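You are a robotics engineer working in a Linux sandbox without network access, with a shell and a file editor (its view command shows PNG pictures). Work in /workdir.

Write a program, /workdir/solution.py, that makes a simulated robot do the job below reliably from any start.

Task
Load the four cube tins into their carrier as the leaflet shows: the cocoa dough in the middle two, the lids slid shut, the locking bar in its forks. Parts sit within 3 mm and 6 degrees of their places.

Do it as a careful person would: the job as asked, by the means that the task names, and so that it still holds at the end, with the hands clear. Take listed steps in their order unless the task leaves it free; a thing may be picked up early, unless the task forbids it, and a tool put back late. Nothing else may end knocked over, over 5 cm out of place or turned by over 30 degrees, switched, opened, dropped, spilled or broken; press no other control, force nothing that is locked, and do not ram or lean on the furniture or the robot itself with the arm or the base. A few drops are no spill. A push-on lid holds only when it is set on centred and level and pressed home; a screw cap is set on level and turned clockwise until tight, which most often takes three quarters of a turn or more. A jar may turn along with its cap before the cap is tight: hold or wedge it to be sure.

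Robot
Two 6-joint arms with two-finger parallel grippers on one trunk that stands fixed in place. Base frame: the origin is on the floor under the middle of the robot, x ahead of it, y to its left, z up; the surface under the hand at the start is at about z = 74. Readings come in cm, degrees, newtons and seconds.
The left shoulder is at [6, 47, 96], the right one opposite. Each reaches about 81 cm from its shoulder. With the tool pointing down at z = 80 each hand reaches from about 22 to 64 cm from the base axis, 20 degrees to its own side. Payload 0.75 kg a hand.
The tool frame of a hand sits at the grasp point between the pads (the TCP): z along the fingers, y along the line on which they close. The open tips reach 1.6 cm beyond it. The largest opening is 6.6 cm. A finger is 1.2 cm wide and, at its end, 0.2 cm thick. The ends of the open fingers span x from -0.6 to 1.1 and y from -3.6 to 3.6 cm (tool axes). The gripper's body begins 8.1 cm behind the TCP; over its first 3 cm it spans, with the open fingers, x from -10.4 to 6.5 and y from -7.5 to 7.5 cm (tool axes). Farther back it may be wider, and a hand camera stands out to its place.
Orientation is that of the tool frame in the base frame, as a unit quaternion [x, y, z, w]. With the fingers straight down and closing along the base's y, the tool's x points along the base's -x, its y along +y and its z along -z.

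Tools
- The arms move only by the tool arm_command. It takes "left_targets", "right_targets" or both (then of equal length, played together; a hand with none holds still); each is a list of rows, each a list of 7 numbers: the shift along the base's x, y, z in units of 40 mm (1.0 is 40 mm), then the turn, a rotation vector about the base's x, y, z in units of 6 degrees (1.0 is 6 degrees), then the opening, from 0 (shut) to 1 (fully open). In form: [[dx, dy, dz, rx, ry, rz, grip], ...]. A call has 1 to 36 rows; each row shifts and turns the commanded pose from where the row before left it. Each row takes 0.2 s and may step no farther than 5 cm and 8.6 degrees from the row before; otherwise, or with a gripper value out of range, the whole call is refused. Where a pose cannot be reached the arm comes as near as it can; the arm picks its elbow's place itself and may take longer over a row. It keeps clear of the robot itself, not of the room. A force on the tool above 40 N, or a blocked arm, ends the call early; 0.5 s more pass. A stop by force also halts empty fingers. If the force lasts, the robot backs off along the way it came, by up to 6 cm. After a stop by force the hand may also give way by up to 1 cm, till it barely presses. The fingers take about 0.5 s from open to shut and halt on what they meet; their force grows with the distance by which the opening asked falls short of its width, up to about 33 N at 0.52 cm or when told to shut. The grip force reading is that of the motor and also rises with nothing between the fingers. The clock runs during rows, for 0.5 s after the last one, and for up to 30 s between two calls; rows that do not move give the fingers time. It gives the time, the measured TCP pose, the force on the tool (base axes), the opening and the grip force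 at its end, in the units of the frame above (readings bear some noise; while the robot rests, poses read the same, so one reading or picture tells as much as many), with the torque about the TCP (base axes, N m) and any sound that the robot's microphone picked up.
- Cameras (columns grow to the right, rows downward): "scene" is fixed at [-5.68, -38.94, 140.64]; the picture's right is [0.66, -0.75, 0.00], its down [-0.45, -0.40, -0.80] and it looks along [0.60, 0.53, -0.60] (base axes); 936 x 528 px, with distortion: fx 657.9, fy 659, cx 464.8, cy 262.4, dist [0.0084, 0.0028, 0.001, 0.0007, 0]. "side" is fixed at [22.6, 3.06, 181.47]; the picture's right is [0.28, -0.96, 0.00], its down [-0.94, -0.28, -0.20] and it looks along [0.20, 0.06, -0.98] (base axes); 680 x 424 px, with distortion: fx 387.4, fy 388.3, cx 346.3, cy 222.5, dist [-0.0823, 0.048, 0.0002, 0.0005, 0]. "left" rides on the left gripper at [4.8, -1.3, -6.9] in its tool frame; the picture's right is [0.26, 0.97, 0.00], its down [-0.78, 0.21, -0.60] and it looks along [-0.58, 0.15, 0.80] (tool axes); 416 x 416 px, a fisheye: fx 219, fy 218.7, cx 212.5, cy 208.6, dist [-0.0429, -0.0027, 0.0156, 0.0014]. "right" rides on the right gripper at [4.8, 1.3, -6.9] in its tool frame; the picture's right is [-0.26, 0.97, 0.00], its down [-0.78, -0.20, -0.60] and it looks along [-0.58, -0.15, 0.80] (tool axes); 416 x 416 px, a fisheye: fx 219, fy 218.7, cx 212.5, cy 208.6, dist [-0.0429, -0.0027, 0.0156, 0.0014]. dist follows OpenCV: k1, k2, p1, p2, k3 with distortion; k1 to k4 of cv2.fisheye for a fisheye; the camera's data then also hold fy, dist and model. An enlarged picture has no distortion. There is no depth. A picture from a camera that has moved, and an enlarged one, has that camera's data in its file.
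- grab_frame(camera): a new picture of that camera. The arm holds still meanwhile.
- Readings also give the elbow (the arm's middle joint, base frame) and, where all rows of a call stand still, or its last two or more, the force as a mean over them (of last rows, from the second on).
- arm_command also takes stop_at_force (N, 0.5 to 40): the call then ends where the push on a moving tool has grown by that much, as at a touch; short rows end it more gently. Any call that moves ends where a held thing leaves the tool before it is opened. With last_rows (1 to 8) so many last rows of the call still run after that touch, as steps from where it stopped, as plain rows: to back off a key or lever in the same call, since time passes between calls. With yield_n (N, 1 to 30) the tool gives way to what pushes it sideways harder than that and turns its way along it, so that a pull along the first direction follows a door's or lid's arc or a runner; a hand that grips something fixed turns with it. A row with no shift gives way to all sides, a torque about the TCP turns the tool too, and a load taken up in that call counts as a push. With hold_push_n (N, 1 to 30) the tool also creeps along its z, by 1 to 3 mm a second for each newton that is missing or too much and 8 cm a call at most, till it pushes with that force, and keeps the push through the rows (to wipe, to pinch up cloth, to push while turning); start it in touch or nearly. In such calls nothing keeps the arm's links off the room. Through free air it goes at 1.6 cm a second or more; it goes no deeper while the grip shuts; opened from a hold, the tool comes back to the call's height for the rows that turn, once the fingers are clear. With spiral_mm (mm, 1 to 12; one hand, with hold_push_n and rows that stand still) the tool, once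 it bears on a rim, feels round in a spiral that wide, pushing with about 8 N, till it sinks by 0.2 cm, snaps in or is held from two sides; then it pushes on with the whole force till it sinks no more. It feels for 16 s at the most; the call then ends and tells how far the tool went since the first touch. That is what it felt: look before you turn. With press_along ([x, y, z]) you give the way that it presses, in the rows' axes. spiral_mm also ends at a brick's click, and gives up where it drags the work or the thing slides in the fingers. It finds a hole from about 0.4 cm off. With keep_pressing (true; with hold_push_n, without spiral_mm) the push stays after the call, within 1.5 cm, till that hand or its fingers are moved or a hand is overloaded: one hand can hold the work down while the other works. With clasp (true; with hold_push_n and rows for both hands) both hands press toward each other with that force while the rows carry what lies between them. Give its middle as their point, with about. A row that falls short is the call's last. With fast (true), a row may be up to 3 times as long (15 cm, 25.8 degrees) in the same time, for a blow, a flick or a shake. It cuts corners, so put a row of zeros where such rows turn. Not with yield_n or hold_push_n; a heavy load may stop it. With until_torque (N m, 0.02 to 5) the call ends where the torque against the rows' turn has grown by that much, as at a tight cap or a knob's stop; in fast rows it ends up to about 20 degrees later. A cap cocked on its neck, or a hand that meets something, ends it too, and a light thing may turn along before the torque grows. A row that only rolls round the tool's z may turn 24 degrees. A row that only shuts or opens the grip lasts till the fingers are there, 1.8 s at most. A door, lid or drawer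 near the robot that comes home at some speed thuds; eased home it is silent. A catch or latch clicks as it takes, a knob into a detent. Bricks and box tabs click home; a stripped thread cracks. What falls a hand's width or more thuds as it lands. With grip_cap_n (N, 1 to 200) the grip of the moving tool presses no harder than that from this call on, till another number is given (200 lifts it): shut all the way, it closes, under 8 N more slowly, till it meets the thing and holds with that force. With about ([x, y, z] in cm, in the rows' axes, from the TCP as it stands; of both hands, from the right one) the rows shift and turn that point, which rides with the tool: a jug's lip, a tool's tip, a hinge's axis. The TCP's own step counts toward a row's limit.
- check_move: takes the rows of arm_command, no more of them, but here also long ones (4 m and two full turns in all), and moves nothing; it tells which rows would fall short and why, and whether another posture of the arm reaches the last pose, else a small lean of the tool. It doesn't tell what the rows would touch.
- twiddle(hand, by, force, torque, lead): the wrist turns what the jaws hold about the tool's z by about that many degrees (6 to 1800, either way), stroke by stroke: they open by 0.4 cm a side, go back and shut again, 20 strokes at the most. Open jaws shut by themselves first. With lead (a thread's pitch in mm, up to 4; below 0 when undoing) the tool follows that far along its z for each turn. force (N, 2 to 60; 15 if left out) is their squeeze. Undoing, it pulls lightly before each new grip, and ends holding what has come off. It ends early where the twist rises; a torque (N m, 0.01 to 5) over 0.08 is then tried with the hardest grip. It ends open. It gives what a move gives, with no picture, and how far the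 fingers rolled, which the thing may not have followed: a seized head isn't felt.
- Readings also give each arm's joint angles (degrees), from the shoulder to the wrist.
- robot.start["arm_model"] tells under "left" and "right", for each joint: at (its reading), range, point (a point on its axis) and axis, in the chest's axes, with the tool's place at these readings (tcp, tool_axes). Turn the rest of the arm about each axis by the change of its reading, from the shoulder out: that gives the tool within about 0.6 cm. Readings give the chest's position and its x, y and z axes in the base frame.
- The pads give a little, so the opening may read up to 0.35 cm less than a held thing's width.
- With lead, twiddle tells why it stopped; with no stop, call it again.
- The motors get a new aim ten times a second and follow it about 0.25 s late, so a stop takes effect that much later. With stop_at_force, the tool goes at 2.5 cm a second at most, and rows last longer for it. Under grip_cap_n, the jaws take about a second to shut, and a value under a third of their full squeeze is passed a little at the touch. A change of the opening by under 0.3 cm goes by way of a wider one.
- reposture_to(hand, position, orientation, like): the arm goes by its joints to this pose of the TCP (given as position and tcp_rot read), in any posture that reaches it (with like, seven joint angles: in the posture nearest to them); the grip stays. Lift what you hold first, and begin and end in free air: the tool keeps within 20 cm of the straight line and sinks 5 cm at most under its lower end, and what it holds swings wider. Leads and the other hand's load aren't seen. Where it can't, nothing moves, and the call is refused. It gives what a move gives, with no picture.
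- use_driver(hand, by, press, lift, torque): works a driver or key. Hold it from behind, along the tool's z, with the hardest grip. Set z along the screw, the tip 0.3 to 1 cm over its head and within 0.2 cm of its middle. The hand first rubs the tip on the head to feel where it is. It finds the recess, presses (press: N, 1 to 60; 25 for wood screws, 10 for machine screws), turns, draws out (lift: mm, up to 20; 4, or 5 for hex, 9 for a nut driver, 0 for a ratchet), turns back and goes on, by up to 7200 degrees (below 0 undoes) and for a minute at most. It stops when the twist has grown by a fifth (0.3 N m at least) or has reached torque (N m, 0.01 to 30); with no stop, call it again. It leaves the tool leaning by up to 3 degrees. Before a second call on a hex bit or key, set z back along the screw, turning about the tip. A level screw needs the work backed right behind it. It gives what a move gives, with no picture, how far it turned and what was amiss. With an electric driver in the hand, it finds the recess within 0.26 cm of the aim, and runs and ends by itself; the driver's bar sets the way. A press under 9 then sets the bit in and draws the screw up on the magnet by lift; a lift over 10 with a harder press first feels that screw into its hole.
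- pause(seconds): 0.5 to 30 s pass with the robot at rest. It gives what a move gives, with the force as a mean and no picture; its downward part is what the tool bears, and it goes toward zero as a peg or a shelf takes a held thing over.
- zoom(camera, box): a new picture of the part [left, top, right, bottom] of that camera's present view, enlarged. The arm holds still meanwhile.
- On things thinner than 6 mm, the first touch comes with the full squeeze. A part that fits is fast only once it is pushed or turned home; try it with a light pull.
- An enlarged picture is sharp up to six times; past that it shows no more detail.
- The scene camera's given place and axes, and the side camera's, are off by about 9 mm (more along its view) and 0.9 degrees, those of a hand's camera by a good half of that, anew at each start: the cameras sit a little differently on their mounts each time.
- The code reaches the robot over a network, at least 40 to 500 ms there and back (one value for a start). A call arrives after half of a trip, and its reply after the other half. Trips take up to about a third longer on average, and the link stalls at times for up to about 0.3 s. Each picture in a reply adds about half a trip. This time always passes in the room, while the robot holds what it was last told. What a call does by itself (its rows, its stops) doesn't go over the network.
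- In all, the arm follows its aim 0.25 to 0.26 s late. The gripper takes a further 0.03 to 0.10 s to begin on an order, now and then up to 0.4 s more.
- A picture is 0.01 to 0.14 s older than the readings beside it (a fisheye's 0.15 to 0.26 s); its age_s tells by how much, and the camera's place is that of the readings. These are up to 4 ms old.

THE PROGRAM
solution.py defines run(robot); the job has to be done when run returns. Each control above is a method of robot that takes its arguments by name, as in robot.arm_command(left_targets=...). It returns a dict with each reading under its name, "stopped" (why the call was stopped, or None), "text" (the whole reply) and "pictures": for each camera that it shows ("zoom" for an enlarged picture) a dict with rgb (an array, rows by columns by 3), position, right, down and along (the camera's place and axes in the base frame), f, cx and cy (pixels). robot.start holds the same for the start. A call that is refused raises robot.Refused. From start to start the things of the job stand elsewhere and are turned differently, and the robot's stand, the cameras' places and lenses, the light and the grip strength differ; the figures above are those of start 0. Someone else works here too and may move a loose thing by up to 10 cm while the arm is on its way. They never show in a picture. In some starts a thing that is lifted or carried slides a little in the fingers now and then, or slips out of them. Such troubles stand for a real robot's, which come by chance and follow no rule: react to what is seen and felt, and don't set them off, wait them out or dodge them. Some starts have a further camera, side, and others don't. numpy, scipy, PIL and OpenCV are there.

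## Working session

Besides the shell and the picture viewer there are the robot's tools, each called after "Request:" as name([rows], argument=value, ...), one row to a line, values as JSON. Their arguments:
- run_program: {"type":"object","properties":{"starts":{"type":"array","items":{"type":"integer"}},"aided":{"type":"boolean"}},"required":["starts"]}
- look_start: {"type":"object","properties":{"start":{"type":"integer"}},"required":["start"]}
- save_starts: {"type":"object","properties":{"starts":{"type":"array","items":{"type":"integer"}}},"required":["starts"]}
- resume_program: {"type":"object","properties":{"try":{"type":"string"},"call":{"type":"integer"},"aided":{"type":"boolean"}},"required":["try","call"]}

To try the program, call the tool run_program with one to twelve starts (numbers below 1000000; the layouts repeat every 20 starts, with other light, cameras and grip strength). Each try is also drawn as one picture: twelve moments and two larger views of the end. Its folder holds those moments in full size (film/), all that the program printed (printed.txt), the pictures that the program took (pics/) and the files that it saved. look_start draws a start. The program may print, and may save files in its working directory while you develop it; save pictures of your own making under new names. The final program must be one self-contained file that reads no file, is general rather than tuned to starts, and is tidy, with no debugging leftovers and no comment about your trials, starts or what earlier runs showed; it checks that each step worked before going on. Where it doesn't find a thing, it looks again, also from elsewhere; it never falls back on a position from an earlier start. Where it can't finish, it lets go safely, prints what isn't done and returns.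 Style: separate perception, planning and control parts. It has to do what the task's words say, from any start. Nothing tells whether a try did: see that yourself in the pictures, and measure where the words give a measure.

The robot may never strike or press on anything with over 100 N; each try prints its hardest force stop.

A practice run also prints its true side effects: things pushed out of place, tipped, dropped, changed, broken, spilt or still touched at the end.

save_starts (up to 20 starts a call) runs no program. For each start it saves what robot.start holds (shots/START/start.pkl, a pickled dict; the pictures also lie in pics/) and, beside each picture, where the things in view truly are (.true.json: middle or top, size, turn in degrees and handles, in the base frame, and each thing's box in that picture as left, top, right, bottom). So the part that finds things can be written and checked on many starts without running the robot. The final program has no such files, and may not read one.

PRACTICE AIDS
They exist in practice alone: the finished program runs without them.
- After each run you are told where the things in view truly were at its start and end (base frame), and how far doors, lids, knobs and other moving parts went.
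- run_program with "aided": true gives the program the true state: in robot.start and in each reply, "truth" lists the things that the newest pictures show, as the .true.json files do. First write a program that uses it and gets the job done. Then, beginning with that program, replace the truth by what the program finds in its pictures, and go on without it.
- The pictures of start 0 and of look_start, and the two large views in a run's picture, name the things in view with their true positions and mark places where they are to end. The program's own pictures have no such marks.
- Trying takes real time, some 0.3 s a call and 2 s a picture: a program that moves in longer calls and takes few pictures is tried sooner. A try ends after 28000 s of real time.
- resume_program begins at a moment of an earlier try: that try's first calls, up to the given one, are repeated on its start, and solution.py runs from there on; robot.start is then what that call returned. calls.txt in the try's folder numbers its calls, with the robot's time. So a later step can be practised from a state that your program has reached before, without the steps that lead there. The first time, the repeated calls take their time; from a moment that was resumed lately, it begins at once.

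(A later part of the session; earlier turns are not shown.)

```bash
cd /workdir && cat src/a_geom.py src/b1_shape.py src/b2_parts.py
```

```text
import copy
import itertools
from collections import namedtuple

import cv2
import numpy as np
from scipy import ndimage, optimize
from scipy.spatial import ConvexHull
from scipy.spatial.transform import Rotation


# ============================================================================
# Geometry: rigid poses (4 x 4, cm), cameras, arm kinematics
# ============================================================================

def rotvec(degrees):
    return Rotation.from_rotvec(np.asarray(degrees, float), degrees=True).as_matrix()


def rot_x(angle):
    return rotvec([angle, 0, 0])


def rot_y(angle):
    return rotvec([0, angle, 0])


def rot_z(angle):
    return rotvec([0, 0, angle])


def turn_of(rotation):
    """Rotation vector (degrees) of a rotation or a pose."""
    return Rotation.from_matrix(rotation[:3, :3]).as_rotvec(degrees=True)


def pose(position=(0, 0, 0), rotation=None):
    out = np.eye(4)
    out[:3, 3] = position
    if rotation is not None:
        out[:3, :3] = rotation[:3, :3]
    return out


def inverse(frame):
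    return np.linalg.inv(frame)


def apply(frame, points):
    return np.asarray(points, float) @ frame[:3, :3].T + frame[:3, 3]


def shifted(frame, shift):
    return pose(frame[:3, 3] + shift, frame)


def raised(frame, height):
    return shifted(frame, [0, 0, height])


def yaw_of(frame):
    return np.degrees(np.arctan2(frame[1, 0] - frame[0, 1], frame[0, 0] + frame[1, 1]))


def lean_of(frame):
    return np.degrees(np.arccos(np.clip(frame[2, 2], -1, 1)))


def wrap(angle, period=360.0):
    return (angle + period / 2) % period - period / 2


def apart(a, b):
    """Distance (cm) and angle (degrees) between two poses."""
    return np.linalg.norm(a[:3, 3] - b[:3, 3]), np.linalg.norm(turn_of(a[:3, :3] @ b[:3, :3].T))


def difference(a, b):
    """The shift and the turn about its own origin that take pose b to pose a."""
    return np.r_[a[:3, 3] - b[:3, 3], turn_of(a[:3, :3] @ b[:3, :3].T)]


def offset(frame, change):
    return pose(frame[:3, 3] + change[:3], rotvec(change[3:]) @ frame[:3, :3])


def blend(a, b, share):
    return offset(a, share * difference(b, a))


def unit(vectors):
    vectors = np.asarray(vectors, float)
    return vectors / np.maximum(np.linalg.norm(vectors, axis=-1, keepdims=True), 1e-12)


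def tool_rotation(heading, tilt):
    """Fingers leaning by tilt from straight down toward heading, closing on a level line."""
    return rot_z(heading) @ rot_y(-tilt) @ np.diag([-1.0, 1.0, -1.0])


def angle_about(axis, a, b):
    """The turn about the axis that brings vector a nearest to vector b."""
    return np.degrees(np.arctan2(axis @ np.cross(a, b), a @ b - (a @ axis) * (b @ axis)))


class Kinematics:
    """The six turning joints of one arm, from the robot's own arm model. The last three meet in the wrist."""

    def __init__(self, model, chest):
        self.live = [i for i, axis in enumerate(model["axis"]) if np.linalg.norm(axis) > 0.5]
        self.at = np.array(model["at"], float)[self.live]
        self.limits = np.array(model["range"], float)[self.live]
        self.points = apply(chest, np.array(model["point"], float)[self.live])
        self.axes = unit(np.array(model["axis"], float)[self.live] @ chest[:3, :3].T)
        self.home = chest @ pose(model["tcp"], Rotation.from_matrix(np.array(model["tool_axes"], float).T).as_matrix())
        self.shoulder, elbow, self.wrist = self.points[[1, 2, 4]]
        self.upper_arm, self.forearm = elbow - self.shoulder, self.wrist - elbow
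        self.lengths = np.linalg.norm([self.upper_arm, self.forearm], axis=1)
        self.wrist_in_tool = apply(inverse(self.home), self.wrist)

    def forward(self, joints):
        frame = np.eye(4)
        for turn, point in zip(rotvec(self.axes * (joints - self.at)[:, None]), self.points):
            frame = frame @ pose(point - turn @ point, turn)
        return frame @ self.home

    def solve(self, goal, near=(0,) * 6):
        """The joints for a tool pose; of the wrist's two postures, the one whose roll is nearer to the given one."""
        axes, (upper, lower) = self.axes, self.lengths
        stretch = apply(goal, self.wrist_in_tool) - self.shoulder
        bend = np.degrees(np.arccos(np.clip((stretch @ stretch - upper ** 2 - lower ** 2) / (2 * upper * lower), -1, 1)))
        turns = np.zeros(6)
        turns[0] = angle_about(axes[0], self.wrist - self.shoulder, stretch)
        turns[2] = bend - angle_about(axes[2], self.upper_arm, self.forearm)
        swing, _, elbow = rotvec(axes[:3] * turns[:3, None])
        turns[1] = angle_about(axes[1], self.upper_arm + elbow @ self.forearm, swing.T @ stretch)
        rest = (swing @ rotvec(axes[1] * turns[1]) @ elbow).T @ goal[:3, :3] @ self.home[:3, :3].T
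        roll = self.at[3] + angle_about(axes[3], axes[5], rest @ axes[5])
        turns[3] = near[3] + wrap(roll - near[3], 180) - self.at[3]
        for joint, other in ((4, 5), (5, 4)):
            rest = rotvec(axes[joint - 1] * turns[joint - 1]).T @ rest
            turns[joint] = wrap(self.at[joint] + angle_about(axes[joint], axes[other], rest @ axes[other])) - self.at[joint]
        return self.at + turns

    def spare_reach(self, goal):
        """How much farther (cm) the wrist could get from the shoulder."""
        return self.lengths.sum() - np.linalg.norm(apply(goal, self.wrist_in_tool) - self.shoulder)

    def at_ease(self, joints):
        """Whether the joints are well within their ranges."""
        margins = [5, 2, 5, 40, 5, 12]
        return ((joints > self.limits[:, 0] + margins) & (joints < self.limits[:, 1] - margins)).all()

    def follow(self, frames, joints):
        """The joints all along a chain of tool poses."""
        return np.array(list(itertools.accumulate(frames, lambda near, frame: self.solve(frame, near), initial=joints))[1:])


class View:
    """One picture with its lens; frame is the camera's pose as the robot reports it."""

    def __init__(self, picture):
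        self.rgb = np.asarray(picture["rgb"])
        self.height, self.width = self.rgb.shape[:2]
        axes = np.array([picture["right"], picture["down"], picture["along"]], float).T
        self.frame = pose(picture["position"], Rotation.from_matrix(axes).as_matrix())
        self.focal = np.array([picture["f"], picture.get("fy", picture["f"])], float)
        self.centre = np.array([picture["cx"], picture["cy"]], float)
        self.dist = None if picture.get("dist") is None else np.array(picture["dist"], float)
        self.fisheye = picture.get("model") == "fisheye"
        self.tones = np.log(cv2.GaussianBlur(self.rgb.astype(np.float32), (0, 0), 0.7) + 60)
        yellow = np.log(cv2.GaussianBlur(self.rgb.astype(np.float32), (0, 0), 1.0) + 6) @ np.float32([-1.4, 2.4, -1])
        self.yellow = yellow - np.median(yellow[(self.rgb.max(2) > 60) & (np.abs(yellow) < 0.3)])

    def shows(self, pixels, border=4):
        inside = ((pixels > border) & (pixels < [self.width - border - 1, self.height - border - 1])).all(-1)
        return inside & (np.linalg.norm((pixels - self.centre) / self.focal, axis=-1) < 1.03) if self.fisheye else inside

    @staticmethod
    def sample(image, pixels):
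        return cv2.remap(image, pixels.astype(np.float32), None, cv2.INTER_LINEAR, borderMode=cv2.BORDER_REPLICATE)

    def _bend(self, theta):
        return theta * np.polyval(np.r_[self.dist[::-1], 1.0], theta ** 2)

    def _distort(self, xy):
        k1, k2, p1, p2, k3 = self.dist
        x, y = xy[..., 0], xy[..., 1]
        r2 = np.minimum(x * x + y * y, 2.0)
        gain = 1 + r2 * (k1 + r2 * (k2 + r2 * k3))
        return np.stack([x * gain + 2 * p1 * x * y + p2 * (r2 + 2 * x * x),
                         y * gain + 2 * p2 * x * y + p1 * (r2 + 2 * y * y)], -1)

    def project(self, points):
        """Pixels of points given in the camera's frame."""
        points = np.asarray(points, float)
        if self.fisheye:
            radius = np.maximum(np.hypot(points[..., :1], points[..., 1:2]), 1e-9)
            xy = points[..., :2] / radius * self._bend(np.minimum(np.arctan2(radius, points[..., 2:]), 1.5))
        else:
            xy = points[..., :2] / np.maximum(points[..., 2:], 0.05)
            if self.dist is not None:
                xy = self._distort(xy)
        return xy * self.focal + self.centre

    def rays(self, pixels):
        """Unit rays of pixels, in the camera's frame."""
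        seen = (np.asarray(pixels, float) - self.centre) / self.focal
        if self.fisheye:
            bent = np.maximum(np.linalg.norm(seen, axis=-1, keepdims=True), 1e-9)
            grid = np.linspace(0, 1.5, 600)
            theta = np.interp(bent, self._bend(grid), grid)
            return np.concatenate([seen / bent * np.sin(theta), np.cos(theta)], -1)
        xy = seen
        if self.dist is not None:
            for _ in range(8):
                xy = xy + seen - self._distort(xy)
        return unit(np.concatenate([xy, np.ones_like(xy[..., :1])], -1))


# ============================================================================
# Perception: shapes made of convex solids, and their fit to a picture's edges
# ============================================================================

def box(xs, ys, zs):
    return np.array(list(itertools.product(xs, ys, zs)), float)


def square_ring(profile, centre=(0, 0)):
    """Four mitred walls; profile lists (half width, height) round the wall's section."""
    wall = np.array([[half, side * half, z] for half, z in profile for side in (-1, 1)])
    return [wall @ rot_z(90 * k).T + [*centre, 0] for k in range(4)]


def mirrored(*solids):
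    return [np.asarray(solid, float) * [1, side, 1] for solid in solids for side in (1, -1)]


class Shape:
    """A union of convex solids, with its edges cut into short pieces.

    worth weighs the pieces by their places. Of a rounded shape only the outline is looked for.
    """

    def __init__(self, solids, piece=0.8, worth=lambda middles: np.ones(len(middles)), rounded=False):
        hulls = [ConvexHull(solid) for solid in solids]
        planes = [np.unique(hull.equations.round(6), axis=0) for hull in hulls]
        self.planes = np.vstack(planes)
        self.starts = np.cumsum([0] + [len(p) for p in planes[:-1]])
        self.solids, self.corners = solids, np.vstack(solids)
        self.bounds = np.array([(np.min(solid, 0), np.max(solid, 0)) for solid in solids])
        pieces = [p for hull in hulls for p in self._pieces(hull, piece)]
        middles, halves, faces = (np.array(column) for column in zip(*pieces))
        around = np.radians(np.arange(5, 360, 10))[None, :, None]
        ring = np.cos(around) * faces[:, None, 0] + np.sin(around) * np.cross(unit(halves), faces[:, 0])[:, None]
        buried = (self.distance(middles[:, None] + 0.01 * ring) < 0).mean(1)
        smooth = (faces[:, 0] * faces[:, 1]).sum(1) > 0.93
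        real = np.where(smooth, buried < 0.55, (np.abs(buried - 0.5) > 0.05) & (buried < 0.9))
        real &= np.isin(np.arange(len(real)), np.unique(middles.round(2), axis=0, return_index=True)[1])
        real &= worth(middles) > 0
        self.middles, self.halves, self.faces, self.smooth = middles[real], halves[real], faces[real], smooth[real]
        self.worth = worth(self.middles)
        self.smooth |= rounded

    @staticmethod
    def _pieces(hull, piece):
        for i, neighbours in enumerate(hull.neighbors):
            for k, j in enumerate(neighbours):
                normals = hull.equations[[i, j], :3]
                a, b = hull.points[np.delete(hull.simplices[i], k)]
                length = np.linalg.norm(b - a)
                if j < i or normals[0] @ normals[1] > 0.9999 or length < 0.35:
                    continue
                count = max(1, round(length / piece))
                for share in (np.arange(count) + 0.5) / count:
                    yield a + share * (b - a), (b - a) / count / 2, normals

    def distance(self, points):
        """Rough signed distance of points from the shape."""
        heights = points @ self.planes[:, :3].T + self.planes[:, 3]
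        return np.maximum.reduceat(heights, self.starts, axis=-1).min(-1)

    def hides(self, points, eye, margin=-0.004):
        """Which points the shape hides from the eye."""
        near = points @ self.planes[:, :3].T + self.planes[:, 3] - margin
        far = self.planes[:, :3] @ eye + self.planes[:, 3] - margin
        crossing = near / np.where(np.abs(near - far) < 1e-9, 1e-9, near - far)
        enter = np.where(near > 0, np.where(far > 0, 2.0, crossing), 0.0)
        leave = np.where((near <= 0) & (far > 0), crossing, 1.0)
        return (np.maximum.reduceat(enter, self.starts, axis=1) < np.minimum.reduceat(leave, self.starts, axis=1)).any(1)

    def visible(self, eye):
        """Which edge pieces show from the eye, and which are outlines."""
        facing = np.einsum("nkd,nd->nk", self.faces, eye - self.middles) > 0
        outline = facing[:, 0] != facing[:, 1]
        shown = np.where(self.smooth, outline, facing.any(1))
        shown[shown] = ~self.hides(self.middles[shown], eye)
        return shown, outline

    def joined(self, other, frame):
        """This shape with another one fixed to it."""
        whole, turn = copy.copy(self), frame[:3, :3].T
        added = dict(planes=other.planes @ inverse(frame), starts=other.starts + len(self.planes),
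                     middles=apply(frame, other.middles), halves=other.halves @ turn, faces=other.faces @ turn,
                     smooth=other.smooth, worth=other.worth)
        for name, values in added.items():
            setattr(whole, name, np.concatenate([getattr(self, name), values]))
        return whole


def screened(points, screens):
    """Which points of the camera's frame lie behind any of the posed shapes."""
    hidden = np.zeros(len(points), bool)
    for shape, frame in screens:
        back = inverse(frame)
        hidden |= shape.hides(apply(back, points), back[:3, 3], margin=0.02)
    return hidden


class Edges:
    """The picture's edges near the edge pieces of a shape, as posed in the camera's frame."""

    PEAKS = 6

    def __init__(self, view, shape, in_camera, reach, screens=()):
        self.view = view
        shown, outline = shape.visible(inverse(in_camera)[:3, 3])
        points = apply(in_camera, shape.middles)
        shown[shown] = ~screened(points[shown], screens)
        centres = view.project(points)
        halves = view.project(apply(in_camera, shape.middles + shape.halves)) - centres
        shown &= view.shows(centres) & (points[:, 2] > 1) & (np.linalg.norm(halves, axis=1) > 0.8)
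        self.index = np.flatnonzero(shown)
        self.points, self.outline = shape.middles[shown], outline[shown]
        self.centres, halves = centres[shown], halves[shown]
        self.normals = unit(halves[:, ::-1] * [1, -1])
        self.weights = np.minimum(np.linalg.norm(halves, axis=1) / 4, 1) * np.where(self.outline, 1.0, 0.6) * shape.worth[shown]
        self.offsets = np.zeros((len(self.points), self.PEAKS))
        self.strengths = np.zeros_like(self.offsets)
        if len(self.points):
            self._find_peaks(halves, int(np.ceil(reach)) + 2)

    def _find_peaks(self, halves, reach):
        across = np.arange(-reach, reach + 1.0)
        along = np.linspace(-0.8, 0.8, 7)
        spots = (self.centres[:, None, None] + across[None, :, None, None] * self.normals[:, None, None]
                 + along[None, None, :, None] * halves[:, None, None])
        strips = self.view.sample(self.view.tones, spots.reshape(len(spots), -1, 2)).reshape(*spots.shape[:3], 3)
        slopes = (strips[:, 2:] - strips[:, :-2]) / 2
        response = np.linalg.norm(slopes.mean(2), axis=-1)
        low, middle, high = response[:, :-2], response[:, 1:-1], response[:, 2:]
        peaks = np.where((middle >= low) & (middle > high), middle, 0)
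        places = across[2:-2] + np.clip(0.5 * (low - high) / np.minimum(low - 2 * middle + high, -1e-9), -0.5, 0.5)
        nearby = ndimage.maximum_filter1d(middle, 7, axis=1)
        peaks = peaks ** 2 / (peaks ** 2 + EDGE_CONTRAST ** 2) * peaks / (nearby + 1e-9)
        best = np.argsort(-peaks * np.exp(-(places / reach) ** 2), axis=1)[:, :self.PEAKS]
        self.offsets = np.take_along_axis(places, best, 1)
        self.strengths = np.take_along_axis(peaks, best, 1)

    def slide(self, in_camera, points=None):
        """How far (pixels) each piece has moved across itself at another pose."""
        pixels = self.view.project(apply(in_camera, self.points if points is None else points))
        return ((pixels - self.centres) * self.normals).sum(1)

    def match(self, slide, blur):
        """For each piece: its miss (pixels), the trust in it, and its support."""
        misses = self.offsets - slide[:, None]
        likely = self.strengths * np.exp(-0.5 * (misses / blur) ** 2)
        total = likely.sum(1)
        return (likely * misses).sum(1) / (total + 1e-9), self.weights * total / (total + 0.15), likely.max(1)

    def support(self, in_camera, blur):
        return (self.match(self.slide(in_camera), blur)[2] * self.weights).sum() / (self.weights.sum() + 2)


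EDGE_CONTRAST = 0.035


def nudge(values):
    return pose(values[:3], rotvec(values[3:]))


def fit(shape, looks, spread, reach, start=None, finest=1.0):
    """Adjust some values till the shape lies on the edges of one or more pictures.

    Each look is (view, place, screens): place turns the values into the shape's pose in that camera's frame, and
    screens may hide it. spread is the expected size of each value, reach the first search width (pixels).
    Gives the values and the share of the edges that the pictures bear out.
    """
    spread = np.asarray(spread, float)
    values = np.zeros(len(spread)) if start is None else np.array(start, float)
    steps = 0.01 * np.eye(len(values))
    blur = max(reach / 2, finest)
    while True:
        found = [(Edges(view, shape, place(values), 2.5 * blur, screens), place) for view, place, screens in looks]
        if min(len(edges.points) for edges, _ in found) < 6:
            return values, 0.0
        slopes = [np.stack([edges.slide(place(values + step)) / 0.01 for step in steps], 1) for edges, place in found]
        change = np.zeros(len(values))
        for _ in range(6):
            stiffness, pull = np.diag(2 / spread ** 2), -2 * (values + change) / spread ** 2
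            for (edges, _), slope in zip(found, slopes):
                miss, trust, _ = edges.match(slope @ change, blur)
                weighted = slope.T * trust / blur ** 2
                stiffness, pull = stiffness + weighted @ slope, pull + weighted @ miss
            change += np.linalg.solve(stiffness, pull)
        values = values + change
        if blur <= finest:
            return values, float(np.mean([edges.support(place(values), 1.2 * finest) for edges, place in found]))
        blur = max(blur * 0.6, finest)


def search(shape, looks, spread, draws=1500, rivals=4):
    """Like fit, but from anywhere within the spread: the best of many drawn values are refined."""
    spread = np.asarray(spread, float)
    rest = np.zeros(len(spread))
    found = []
    for view, place, screens in looks:
        edges = Edges(view, shape, place(rest), 3, screens)
        if len(edges.points) < 6:
            return rest, 0.0
        slopes = np.stack([edges.slide(place(step)) / 0.01 for step in 0.01 * np.diag(spread)], 1)
        reach = int(np.clip(2.2 * np.median(np.linalg.norm(slopes, axis=1)), 6, 45))
        found.append((Edges(view, shape, place(rest), reach, screens), slopes, reach))
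    chance = np.random.default_rng(0)
    best = rest[None]
    for width in (1.0, 0.4, 0.15):
        drawn = best[np.arange(draws) % len(best)] + width * chance.normal(size=(draws, len(rest)))
        score = -0.004 * (drawn ** 2).sum(1)
        for edges, slopes, reach in found:
            misses = edges.offsets[:, None] - np.arange(-2 * reach, 2 * reach + 1)[None, :, None]
            table = (edges.strengths[:, None] * np.exp(-0.5 * (misses / max(1.5, width * reach / 8)) ** 2)).max(2)
            slides = np.clip(np.rint(slopes @ drawn.T).astype(int) + 2 * reach, 0, 4 * reach)
            score += edges.weights @ np.take_along_axis(table, slides, 1) / edges.weights.sum() / len(found)
        ranked = drawn[np.argsort(-score)[:300]]
        best = ranked[distinct(ranked @ found[0][1].T, 2.5, 30)]
    starts = [rest, *(best[:rivals] * spread)]
    sharp = max((fit(shape, looks, spread, 5, start) for start in starts),
                key=lambda result: result[1] - 0.003 * ((result[0] / spread) ** 2).sum())
    broad = fit(shape, looks, spread, 7, sharp[0])
    return broad if broad[1] > sharp[1] - 0.03 else sharp


def distinct(rows, gap, most):
    """Indices of the first rows that differ from one another by more than the gap."""
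    kept = [0]
    for i, row in enumerate(rows):
        if len(kept) < most and ((rows[kept] - row) ** 2).mean(1).min() > gap ** 2:
            kept.append(i)
    return kept


# ----------------------------------------------------------------------------
# The parts. Each frame has its origin under the part's middle, z up, and x the
# way that the lids slide.
# ----------------------------------------------------------------------------

TABLE_Z = 74.0
FULL_WIDTH = 6.6
TIP = np.array([0.44, 0, 1.6])
PINCH = np.array([0.2, 0, 0.9])
TRAY_FLOOR = 0.4
CARRIER_FLOOR = 0.36
POCKET_TOP = 1.86
POCKETS = [pose([0.5, 7.6 * k, CARRIER_FLOOR]) for k in (-1.5, -0.5, 0.5, 1.5)]
FORK_TOP = 6.4
BAR_SEAT = pose([-3.13, 0, 4.3])
BAR_HALF = 16.8
BAR_ENDS = np.array([[0, -BAR_HALF, 0], [0, BAR_HALF, 0]])
BAR_HEIGHT = 1.7
TIN_HEIGHT = 5.4
TIN_FLOOR = 0.12
RIM_HALF = 2.95
ROLL_RADIUS = 1.85
ROLL_HEIGHT = 4.0
ROLL_SEAT = pose([0, 0, 0.3])
LID_HALF = 3.17
LID_SKIRT = 0.62
LID_TOP = 0.82
TAB_HALF = 1.4
TAB_X = 0.13 - LID_HALF
TAB_TOP = 2.72
LID_SHUT = pose([0, 0, TIN_HEIGHT - LID_SKIRT])


def carrier_solids():
    floor, seat, slot = CARRIER_FLOOR, BAR_SEAT[2, 3], BAR_SEAT[0, 3]
    solids = [box([-4.3, 4.3], [-17.2, 17.2], [0, floor])]
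    for pocket in POCKETS:
        solids += square_ring([(3.03, floor), (2.98, POCKET_TOP), (2.84, 1.55), (2.82, floor)], pocket[:2, 3])
    prongs = [[[slot + side * x, y, z] for y in (15.62, 17.2)
               for x, z in ((1.17, seat), (1.17, FORK_TOP), (0.62, FORK_TOP), (0.36, 6.0), (0.36, seat))]
              for side in (1, -1)]
    return solids + mirrored(box([-4.3, -1.96], [15.62, 17.2], [floor, seat]),
                             box([-4.3, -1.96], [16.92, 17.2], [seat, FORK_TOP]), *prongs)


def tin_solids():
    wall = [[x, side * y, z] for x, y in ((2.6, 2.6), (2.7, 2.6)) for side in (1, -1) for z in (TIN_FLOOR, TIN_HEIGHT)]
    rim = [[x, side * y, z] for x, y in ((2.6, 2.6), (2.75, 2.75), (RIM_HALF, 2.55)) for side in (1, -1)
           for z in (TIN_HEIGHT - 0.3, TIN_HEIGHT)]
    sides = [np.array(solid) @ rot_z(90 * k).T for k in range(4) for solid in (wall, rim)]
    floor = np.vstack([box([-2.7, 2.7], [-2.6, 2.6], [0.03, TIN_FLOOR]), box([-2.6, 2.6], [-2.7, 2.7], [0.03, TIN_FLOOR])])
    return sides + [floor]


def lid_solids():
    back = -LID_HALF
    plate = [[x, y, z] for y in (-3.3, 3.3) for x, z in
             ((back, LID_TOP), (LID_HALF, LID_TOP), (LID_HALF - 0.4, LID_SKIRT), (back, LID_SKIRT))]
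    tab = [[x, side * y, z] for x in (back, back + 0.26) for side in (1, -1) for y, z in
           ((TAB_HALF, LID_TOP), (TAB_HALF, TAB_TOP - 0.42), (TAB_HALF - 0.42, TAB_TOP))]
    stop = box([back, back + 0.24], [-2.72, 2.72], [0, LID_SKIRT])
    return [np.array(plate), np.array(tab), stop] + mirrored(box([back, LID_HALF - 0.62], [3.06, 3.3], [0, LID_SKIRT]))


def roll_solids():
    around = np.radians(np.arange(0, 360, 18))
    profile = (1.68, 0), (1.83, 0.7), (1.83, 3.1), (1.77, 3.7), (1.57, ROLL_HEIGHT)
    return [np.array([[r * np.cos(a), r * np.sin(a), z] for a in around for r, z in profile])]


def finger_solid(side, depth):
    """A finger's wedge in the tool frame, shut, from its tip back to depth behind the grasp point."""
    tip = np.array([[-0.04, 0, 1.6], [0.92, 0, 1.6], [0.92, 0.22, 1.6], [-0.04, 0.22, 1.6]])
    root = np.array([[-1.33, 0.35, -2], [1.97, 0.39, -2], [1.65, 1.77, -2], [-1.4, 0.9, -2]])
    return np.vstack([tip, tip + (root - tip) * (depth + 1.6) / 3.6]) * [1, side, 1]


def knuckle_solid(side):
    around = np.radians(np.arange(0, 360, 45))
    return np.array([[x, side * (1.94 + 0.92 * np.cos(a)), 0.92 * np.sin(a) - 5.18] for a in around for x in (-0.2, 2.72)])


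class Kind:
    """A sort of part.

    Seen from above it is told by its outline at the given level, which repeats after period degrees, and by its
    tint (1 yellower than the table, -1 redder). turns are the yaws that its outline cannot tell apart.
    """

    def __init__(self, name, shape, level, tint, period, turns=(0,), rests=(0.0,)):
        self.name, self.shape, self.level, self.tint = name, shape, level, tint
        self.period, self.turns, self.rests = period, turns, rests
        flat = (np.abs(shape.middles[:, 2] - level) < 0.01) & (np.abs(shape.halves[:, 2]) < 0.01)
        shares = np.linspace(-0.8, 0.8, 5)[:, None]
        self.outline = (shape.middles[flat, None, :2] + shares * shape.halves[flat, None, :2]).reshape(-1, 2)
        self.bearings = np.repeat(np.arctan2(shape.halves[flat, 1], shape.halves[flat, 0]), len(shares))
        self.radius = np.linalg.norm(self.outline, axis=1).max()


CARRIER = Kind("carrier", Shape(carrier_solids(), 1.3), POCKET_TOP, 0, 180, (0, 180))
TIN = Kind("tin", Shape(tin_solids(), 0.8, lambda middles: np.abs(middles[:, 2] - TIN_HEIGHT + 0.3) > 0.01), TIN_HEIGHT, 1, 90)
LID = Kind("lid", Shape(lid_solids()), LID_TOP, 1, 90, (0, 90, -90, 180))
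PLAIN = Kind("plain roll", Shape(roll_solids(), 0.6, rounded=True), ROLL_HEIGHT, 1, 1, rests=(TRAY_FLOOR, 0.0))
COCOA = Kind("cocoa roll", PLAIN.shape, ROLL_HEIGHT, -1, 1, rests=(TRAY_FLOOR, 0.0))
BAR = Kind("bar", Shape([box([-0.3, 0.3], [-BAR_HALF, BAR_HALF], [0, BAR_HEIGHT])], 0.9,
                        lambda middles: np.where(np.abs(middles[:, 1]) > BAR_HALF - 0.1, 5.0, 1.0)), BAR_HEIGHT, 0, 180)
ROLLS = (PLAIN, COCOA, COCOA, PLAIN)
FINGERS = {side: Shape([finger_solid(side, 5.5), knuckle_solid(side)], 5.0) for side in (1, -1)}


class Part:
    """A part on the table, or riding on a base: local is where it is on that, seat where it belongs."""

    seat = None

    def __init__(self, kind, frame):
        self.kind, self.base, self.local = kind, None, frame

    @property
    def frame(self):
        return self.local if self.base is None else self.base.frame @ self.local

    @property
    def root(self):
        return self if self.base is None else self.base.root

    def put(self, frame, base=None):
        self.base, self.local = base, frame if base is None else inverse(base.frame) @ frame
```

```bash
cd /workdir && cat src/b3_sight.py src/b4_survey.py
```

```text
# ----------------------------------------------------------------------------
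# Finding parts in a picture
# ----------------------------------------------------------------------------

Fix = namedtuple("Fix", "kind frame error support shown")
Spread = namedtuple("Spread", "x y yaw lean height", defaults=[0.5, 0.5, 3.0, 0.7, 0.3])
SURE = 0.55


def camera_mount(view, reading, width):
    """The hand camera's true pose in the tool frame, from the outlines of the fingers."""
    tips = Shape([finger_solid(side, 2.0) + [0, side * width / 2, 0] for side in (1, -1)], 0.4,
                 lambda middles: middles[:, 2] > -1.2, rounded=True)
    shadow = copy.copy(view)
    dark = np.clip(view.rgb.max(2, keepdims=True), 45, 70).repeat(3, 2).astype(np.float32)
    shadow.tones = np.log(cv2.GaussianBlur(dark, (0, 0), 0.7))
    spread = [0.3, 0.3, 0.5, 0.4, 0.4, 0.4]

    def place(values):
        return nudge(values) @ inverse(view.frame) @ reading

    rough = [fit(tips, [(shadow, place, ())], spread, 40, [0, 0, depth, 0, 0, 0], 2.0)[0] for depth in (-0.8, 0, 0.8)]
    values, support = max((fit(tips, [(view, place, ())], spread, 4, start) for start in rough), key=lambda r: r[1])
    return inverse(place(values)), support


class Sight:
    """A hand camera's picture, with the hand's reading, the reading's likely error, and what blocks the view."""

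    CELL = 0.15

    def __init__(self, view, hand):
        self.view, self.mount, self.motors, self.reading = view, hand.mount, hand.motors, hand.reading
        self.error, self.tied = hand.usual_error, False
        self.screens = [(shape, inverse(self.mount) @ frame) for shape, frame in hand.fingers()]

    @property
    def tool(self):
        return offset(self.reading, self.error)

    def camera(self, error=None):
        return offset(self.reading, self.error if error is None else error) @ self.mount

    def tie(self, fix, frame):
        """Correct the hand's pose so that a part that was found comes to lie at the frame."""
        self.error = difference(frame @ inverse(fix.frame) @ offset(self.reading, fix.error), self.reading)
        self.tied = True

    def locate(self, kind, guess, spread=Spread(), others=(), wide=True):
        """Fit a part that stands near the guess; the hand's height and lean are corrected along with it."""
        def state(values):
            return (guess @ pose([values[0], values[1], 0], rot_z(values[2])),
                    self.error + [0, 0, values[3], values[4], values[5], 0])

        def place(values):
            frame, error = state(values)
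            return inverse(self.camera(error)) @ frame

        spreads = [spread.x, spread.y, spread.yaw if kind.period > 1 else 0.01, spread.height, spread.lean, spread.lean]
        looks = [(self.view, place, self.screens + self.nearby(others))]
        values, support = search(kind.shape, looks, spreads) if wide else fit(kind.shape, looks, spreads, 6)
        return Fix(kind, *state(values), support * self.tint_match(kind, place(values), looks[0][2]),
                   self.share_shown(kind, place(values), looks[0][2]))

    def grasped(self, kind, hold, others=()):
        """Where a part lies in the tool frame, the support for that, and whether it has slid from the given hold."""
        def place(values):
            return inverse(self.mount) @ pose(PINCH) @ nudge(values) @ pose(-PINCH) @ hold

        looks = [(self.view, place, self.screens[:2] + self.nearby(others))]
        still = fit(kind.shape, looks, [0.15, 0.1, 0.15] + ([0.1] * 3 if kind in ROLLS else [0.7, 1.0, 0.7]), 6)
        slid = max((fit(kind.shape, looks, [0.5, 0.15, 0.5, 2, 25, 2], 14, [0, 0, 0.2, 0, swing, 0])
                    for swing in range(-30, 31, 10)), key=lambda result: result[1])
        values, support = slid if slid[1] > still[1] + 0.09 else still
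        return self.mount @ place(values), support * self.tint_match(kind, place(values), looks[0][2]), values is slid[0]

    def share_shown(self, kind, in_camera, screens):
        points = apply(in_camera, kind.shape.middles[kind.shape.visible(inverse(in_camera)[:3, 3])[0]])
        return (self.view.shows(self.view.project(points)) & ~screened(points, screens)).mean()

    def uncovered(self, screens):
        """A mask of the picture without the outlines of the posed shapes."""
        clear = np.ones((self.view.height, self.view.width), np.float32)
        for shape, frame in screens:
            for solid in shape.solids:
                cv2.fillConvexPoly(clear, cv2.convexHull(self.view.project(apply(frame, solid)).astype(np.int32)), 0)
        return cv2.erode(clear, np.ones((5, 5)))

    def bareness(self, points, parts):
        """For a grid of points on the table: 3 wood, 2 something else, 1 behind one of the parts, 0 not shown."""
        pixels = self.view.project(apply(inverse(self.camera()), points))
        shown = self.view.shows(pixels) & (self.view.sample(self.uncovered(self.screens), pixels) > 0.5)
        tones = self.view.sample(self.view.tones, pixels)
        shown &= (tones.max(2) > np.log(115)) & (pixels[..., 1] < 0.6 * self.view.height)
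        red = tones[..., 0] - tones[..., 1]
        wood = (red > np.percentile(red[shown], 60) - 0.07) & (np.abs(self.view.sample(self.view.yellow, pixels)) < 0.12)
        behind = self.view.sample(cv2.erode(self.uncovered(self.nearby(parts)), np.ones((7, 7))), pixels) < 0.5
        return shown * np.where(behind, 1, 2 + wood)

    def nearby(self, parts):
        return [(part.kind.shape, inverse(self.camera()) @ part.frame) for part in parts]

    def tint_match(self, kind, in_camera, screens):
        """1 where the picture has the part's tint, falling to 0 where it has another."""
        corners = kind.shape.middles
        points = apply(in_camera, 0.7 * corners + 0.3 * corners.mean(0))
        pixels = self.view.project(points)
        shown = self.view.shows(pixels) & ~screened(points, screens)
        if not kind.tint or not shown.any():
            return 1.0
        yellow = self.view.sample(self.view.yellow, pixels[None, shown])[0]
        glare = self.view.sample(self.view.rgb, pixels[None, shown])[0, :, 1] > 240
        return float(np.clip(2 * ((kind.tint * yellow > 0.09) | (glare & (kind.tint * yellow > 0))).mean(), 0, 1))

    def find(self, kind, centre, radius, yaw=0.0, swing=180.0, most=5, lean=0.7, others=()):
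        """The parts of a kind that stand within the radius of a point, the surest first."""
        fixes, spread = [], Spread(0.5 + lean / 3, 0.5 + lean / 3, 3.0, lean)
        for guess in self._spots(kind, centre, radius, yaw, min(swing, kind.period / 2), most, others):
            turns = [turn for turn in kind.turns if abs(wrap(yaw_of(guess) + turn - yaw)) <= swing + 1]
            fixes.append(max((self.locate(kind, guess @ pose(rotation=rot_z(turn)), spread, others, lean > 1)
                              for turn in turns), key=lambda fix: fix.support))
        return sorted(fixes, key=lambda fix: -fix.support)

    def _plan_view(self, kind, centre, cells, others):
        """The picture as from above at the level of the kind's outline: edge bearings, what shows, and tint."""
        steps = self.CELL * np.arange(-cells, cells + 1)
        grid = np.stack(np.meshgrid(steps, steps, [kind.level], indexing="ij"), -1)[:, :, 0] + centre
        pixels = self.view.project(apply(inverse(self.camera()), grid))
        taller = [part for part in others if part.frame[2, 3] + part.kind.level > centre[2] + kind.level]
        shown = self.view.shows(pixels) * self.view.sample(self.uncovered(self.screens + self.nearby(taller)), pixels)
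        dx, dy = np.gradient(self.view.sample(self.view.tones, pixels), axis=(0, 1))
        power = (dx * dx + dy * dy).sum(2) + EDGE_CONTRAST ** 2
        tinted = np.clip(kind.tint * self.view.sample(self.view.yellow, pixels) / 0.08 - 1, -1, 1)
        layers = np.dstack([(dy * dy - dx * dx).sum(2) / power, -2 * (dx * dy).sum(2) / power, np.ones_like(power), tinted])
        return cv2.GaussianBlur((layers * shown[..., None]).astype(np.float32), (0, 0), 1.0)

    def _spots(self, kind, centre, radius, yaw, swing, most, others):
        """Poses at which the plan view looks like the kind's outline."""
        reach, size = int(radius / self.CELL), int(kind.radius / self.CELL) + 2
        plan = self._plan_view(kind, centre, reach + size, others)
        count = int(np.radians(swing) * kind.radius / 0.45 + 0.9)
        yaws = yaw + swing * np.arange(-count, count + 1) / max(count, 1)
        scores = []
        for angle in yaws:
            cells = np.rint(kind.outline @ rot_z(angle)[:2, :2].T / self.CELL).astype(np.int32) + size
            doubled = 2 * (kind.bearings + np.radians(angle))
            stencil = np.zeros((2 * size + 1, 2 * size + 1, 4), np.float32)
            marks = np.stack([np.cos(doubled), np.sin(doubled), np.full(len(cells), -0.2), np.zeros(len(cells))], 1)
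            np.add.at(stencil, tuple(cells.T), marks / len(cells))
            inside = cv2.fillConvexPoly(np.zeros(stencil.shape[:2], np.float32), cv2.convexHull(cells[:, ::-1].copy()), 1)
            stencil[..., 3] = 0.15 * abs(kind.tint) * inside / inside.sum()
            scores.append(cv2.matchTemplate(plan, stencil, cv2.TM_CCORR))
        score, turn = np.max(scores, 0), yaws[np.argmax(scores, 0)]
        peaks = np.argwhere((score == ndimage.maximum_filter(score, 21)) & (score > (0.25 if kind.tint else 0.05)))
        peaks = sorted(map(tuple, peaks), key=lambda cell: -score[cell])[:most]
        return [pose(centre + self.CELL * np.array([i - reach, j - reach, 0]), rot_z(turn[i, j])) for i, j in peaks]


def gauge(part, spread, sights, others):
    """Fit a part to pictures whose cameras' places are known; gives its pose and the support for it."""
    looks = [(sight.view, lambda values, sight=sight: inverse(sight.camera()) @ part.frame @ nudge(values),
              sight.screens + sight.nearby(others)) for sight in sights]
    values, support = search(part.kind.shape, looks, spread)
    return part.frame @ nudge(values), support * sights[0].tint_match(part.kind, looks[0][1](values), looks[0][2])


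# ----------------------------------------------------------------------------
# The whole table, from several pictures
# ----------------------------------------------------------------------------

STOCK = {TIN: 4, PLAIN: 2, COCOA: 2, LID: 4, BAR: 1}
TABLE_CELL = 0.5
TABLE_GRID = np.stack(np.meshgrid(np.arange(24, 80, TABLE_CELL), np.arange(-32, 76, TABLE_CELL), [TABLE_Z],
                                  indexing="ij"), -1)[:, :, 0]


class World:
    """What is known of the table: the carrier, the parts in it, the loose parts, and where the wood is bare."""

    def __init__(self):
        self.carrier = None
        self.loaded, self.loose = [], []
        self.room = None

    def parts(self, *but):
        return [part for part in [self.carrier, *self.loaded, *self.loose] if part not in but]

    def assembly(self):
        """The carrier with the tins and lids in it, as one thing to look for."""
        shape = CARRIER.shape
        for part in self.loaded:
            if part.kind in (TIN, LID):
                shape = shape.joined(part.kind.shape, inverse(self.carrier.frame) @ part.frame)
        level = POCKET_TOP if len(self.loaded) < 3 else POCKETS[0][2, 3] + TIN_HEIGHT
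        return Kind(CARRIER.name, shape, level, 0, 180, (0, 180))

    def around(self, part, *but):
        """The parts that may hide some of this one, save those that ride on it."""
        return [other for other in self.parts(part, *but) if other.root is not part
                and apart(other.frame, part.frame)[0] < other.kind.radius + part.kind.radius + 5]

    def locate(self, sight, part, spread, *but):
        return sight.locate(self.assembly() if part is self.carrier else part.kind, part.frame, spread, self.around(part, *but))

    def fit_in(self, part, base, seat):
        part.base, part.local, part.seat = base, seat, seat
        self.forget(part)
        self.loaded.append(part)

    def forget(self, part):
        self.loaded, self.loose = ([other for other in parts if other is not part] for parts in (self.loaded, self.loose))

    def missing(self):
        known = [part.kind for part in self.loaded + self.loose]
        return [kind for kind, count in STOCK.items() if known.count(kind) < count]

    def spot_carrier(self, sights):
        """The pictures of one hand that show the carrier, each with its fix. The hand's lean need not be known."""
        assembly = self.assembly()
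        fixes = [sight.locate(assembly, self.carrier.frame, Spread(1.5, 1.5, 3.0, 1.5)) for sight in sights if self.carrier]
        if not any(fix.support > 1.15 * SURE and fix.shown > 0.7 for fix in fixes):
            for sight in sights:
                fixes += sight.find(assembly, self.carrier.frame[:3, 3] if self.carrier else below(sight), 22, 0, 30, 3, 3.0)
        best = max(fixes, key=lambda fix: fix.support * (3 + fix.shown), default=None)
        if best is None or best.support < SURE:
            return []
        seen = []
        for sight in sights:
            sight.error = best.error
            fix = max([sight.locate(assembly, best.frame, Spread(1.5, 1.5, 2.0, 1.1)),
                       *sight.find(assembly, best.frame[:3, 3], 3.5, yaw_of(best.frame), 3, 1, 1.1)], key=lambda fix: fix.support)
            if fix.support > 0.88 * best.support and fix.shown > 0.3:
                seen.append((sight, fix))
        return seen

    def anchor(self, sights):
        """Place the carrier so that the hand's path as seen from it matches the path as read, and tie the pictures to it."""
        seen = self.spot_carrier(sights)
        while len(seen) > 1:
            read = np.array([sight.tool[:2, 3] for sight, _ in seen]) @ [1, 1j]
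            local = np.array([(inverse(fix.frame) @ sight.tool)[:2, 3] for sight, fix in seen]) @ [1, 1j]
            turn = np.angle(np.vdot(local - local.mean(), read - read.mean()))
            origins = read - local * np.exp(1j * turn)
            misses = np.abs(origins - origins.mean())
            if misses.max() < 0.9:
                self.carrier = self.carrier or Part(CARRIER, None)
                self.carrier.put(pose([origins.mean().real, origins.mean().imag, TABLE_Z], rot_z(np.degrees(turn))))
                return self.align(seen)
            del seen[misses.argmax()]
        return False

    def align(self, seen):
        for sight, fix in seen:
            sight.tie(fix, self.carrier.frame)
        return bool(seen)

    def take_stock(self, sights):
        """Find the loose parts. Tall ones come first, since what they cover cannot be another part."""
        self.loose = []
        for kind in self.missing():
            rivals = []
            for sight in sights:
                rivals += sight.find(kind, below(sight) + [0, 0, kind.rests[0]], 20, 0, 180,
                                     STOCK[kind] + 1, 0.3, self.parts())
            if kind is BAR:
                self.map_room(sights)
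                rivals = [self.cross_check(fix, sights) for fix in rivals if fix.support > 0.8 * SURE and self.stands_free(fix)]
            for fix in sorted(rivals, key=lambda fix: -fix.support * (0.5 + fix.shown)):
                alone = all(apart(fix.frame, part.frame)[0] > 3 for part in self.loose + self.loaded)
                if fix.support > SURE and fix.shown > 0.6 and alone and kind in self.missing():
                    self.loose.append(Part(kind, fix.frame))
        self.map_room(sights)

    def map_room(self, sights):
        bare = np.max([sight.bareness(TABLE_GRID, self.parts()) for sight in sights], 0) % 2 == 1
        self.room = TABLE_CELL * ndimage.distance_transform_edt(np.pad(ndimage.median_filter(bare, 5)[1:-1, 1:-1], 1))

    def room_at(self, points):
        """How far the points are from anything on the table that is not a part of the job."""
        return ndimage.map_coordinates(self.room, ((points - TABLE_GRID[0, 0])[:, :2] / TABLE_CELL).T, order=1)

    def stands_free(self, fix):
        points = apply(fix.frame, fix.kind.shape.middles)
        return np.median(self.room_at(points)) > 0.9 and np.median(ground(points, self.parts(), 0.4)) <= TABLE_Z

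    def cross_check(self, fix, sights):
        """Fit a part anew to all the pictures that show most of it."""
        def frame_of(values):
            return fix.frame @ pose([values[0], values[1], 0], rot_z(values[2]))

        looks = [(sight.view, lambda values, sight=sight: inverse(sight.camera()) @ frame_of(values),
                  sight.screens + sight.nearby(self.parts())) for sight in sights]
        shares = [sight.share_shown(fix.kind, look[1](np.zeros(3)), look[2]) for sight, look in zip(sights, looks)]
        looks = [look for look, share in zip(looks, shares) if share >= 0.7 * max(shares)]
        values, support = search(fix.kind.shape, looks, [0.3, 1.5, 1.0], rivals=2)
        return fix._replace(frame=frame_of(values), support=support, shown=max(shares))


def below(sight):
    """The middle of the stretch of table that a survey picture shows."""
    return np.r_[sight.reading[:2, 3] + [3, 0], TABLE_Z]
```

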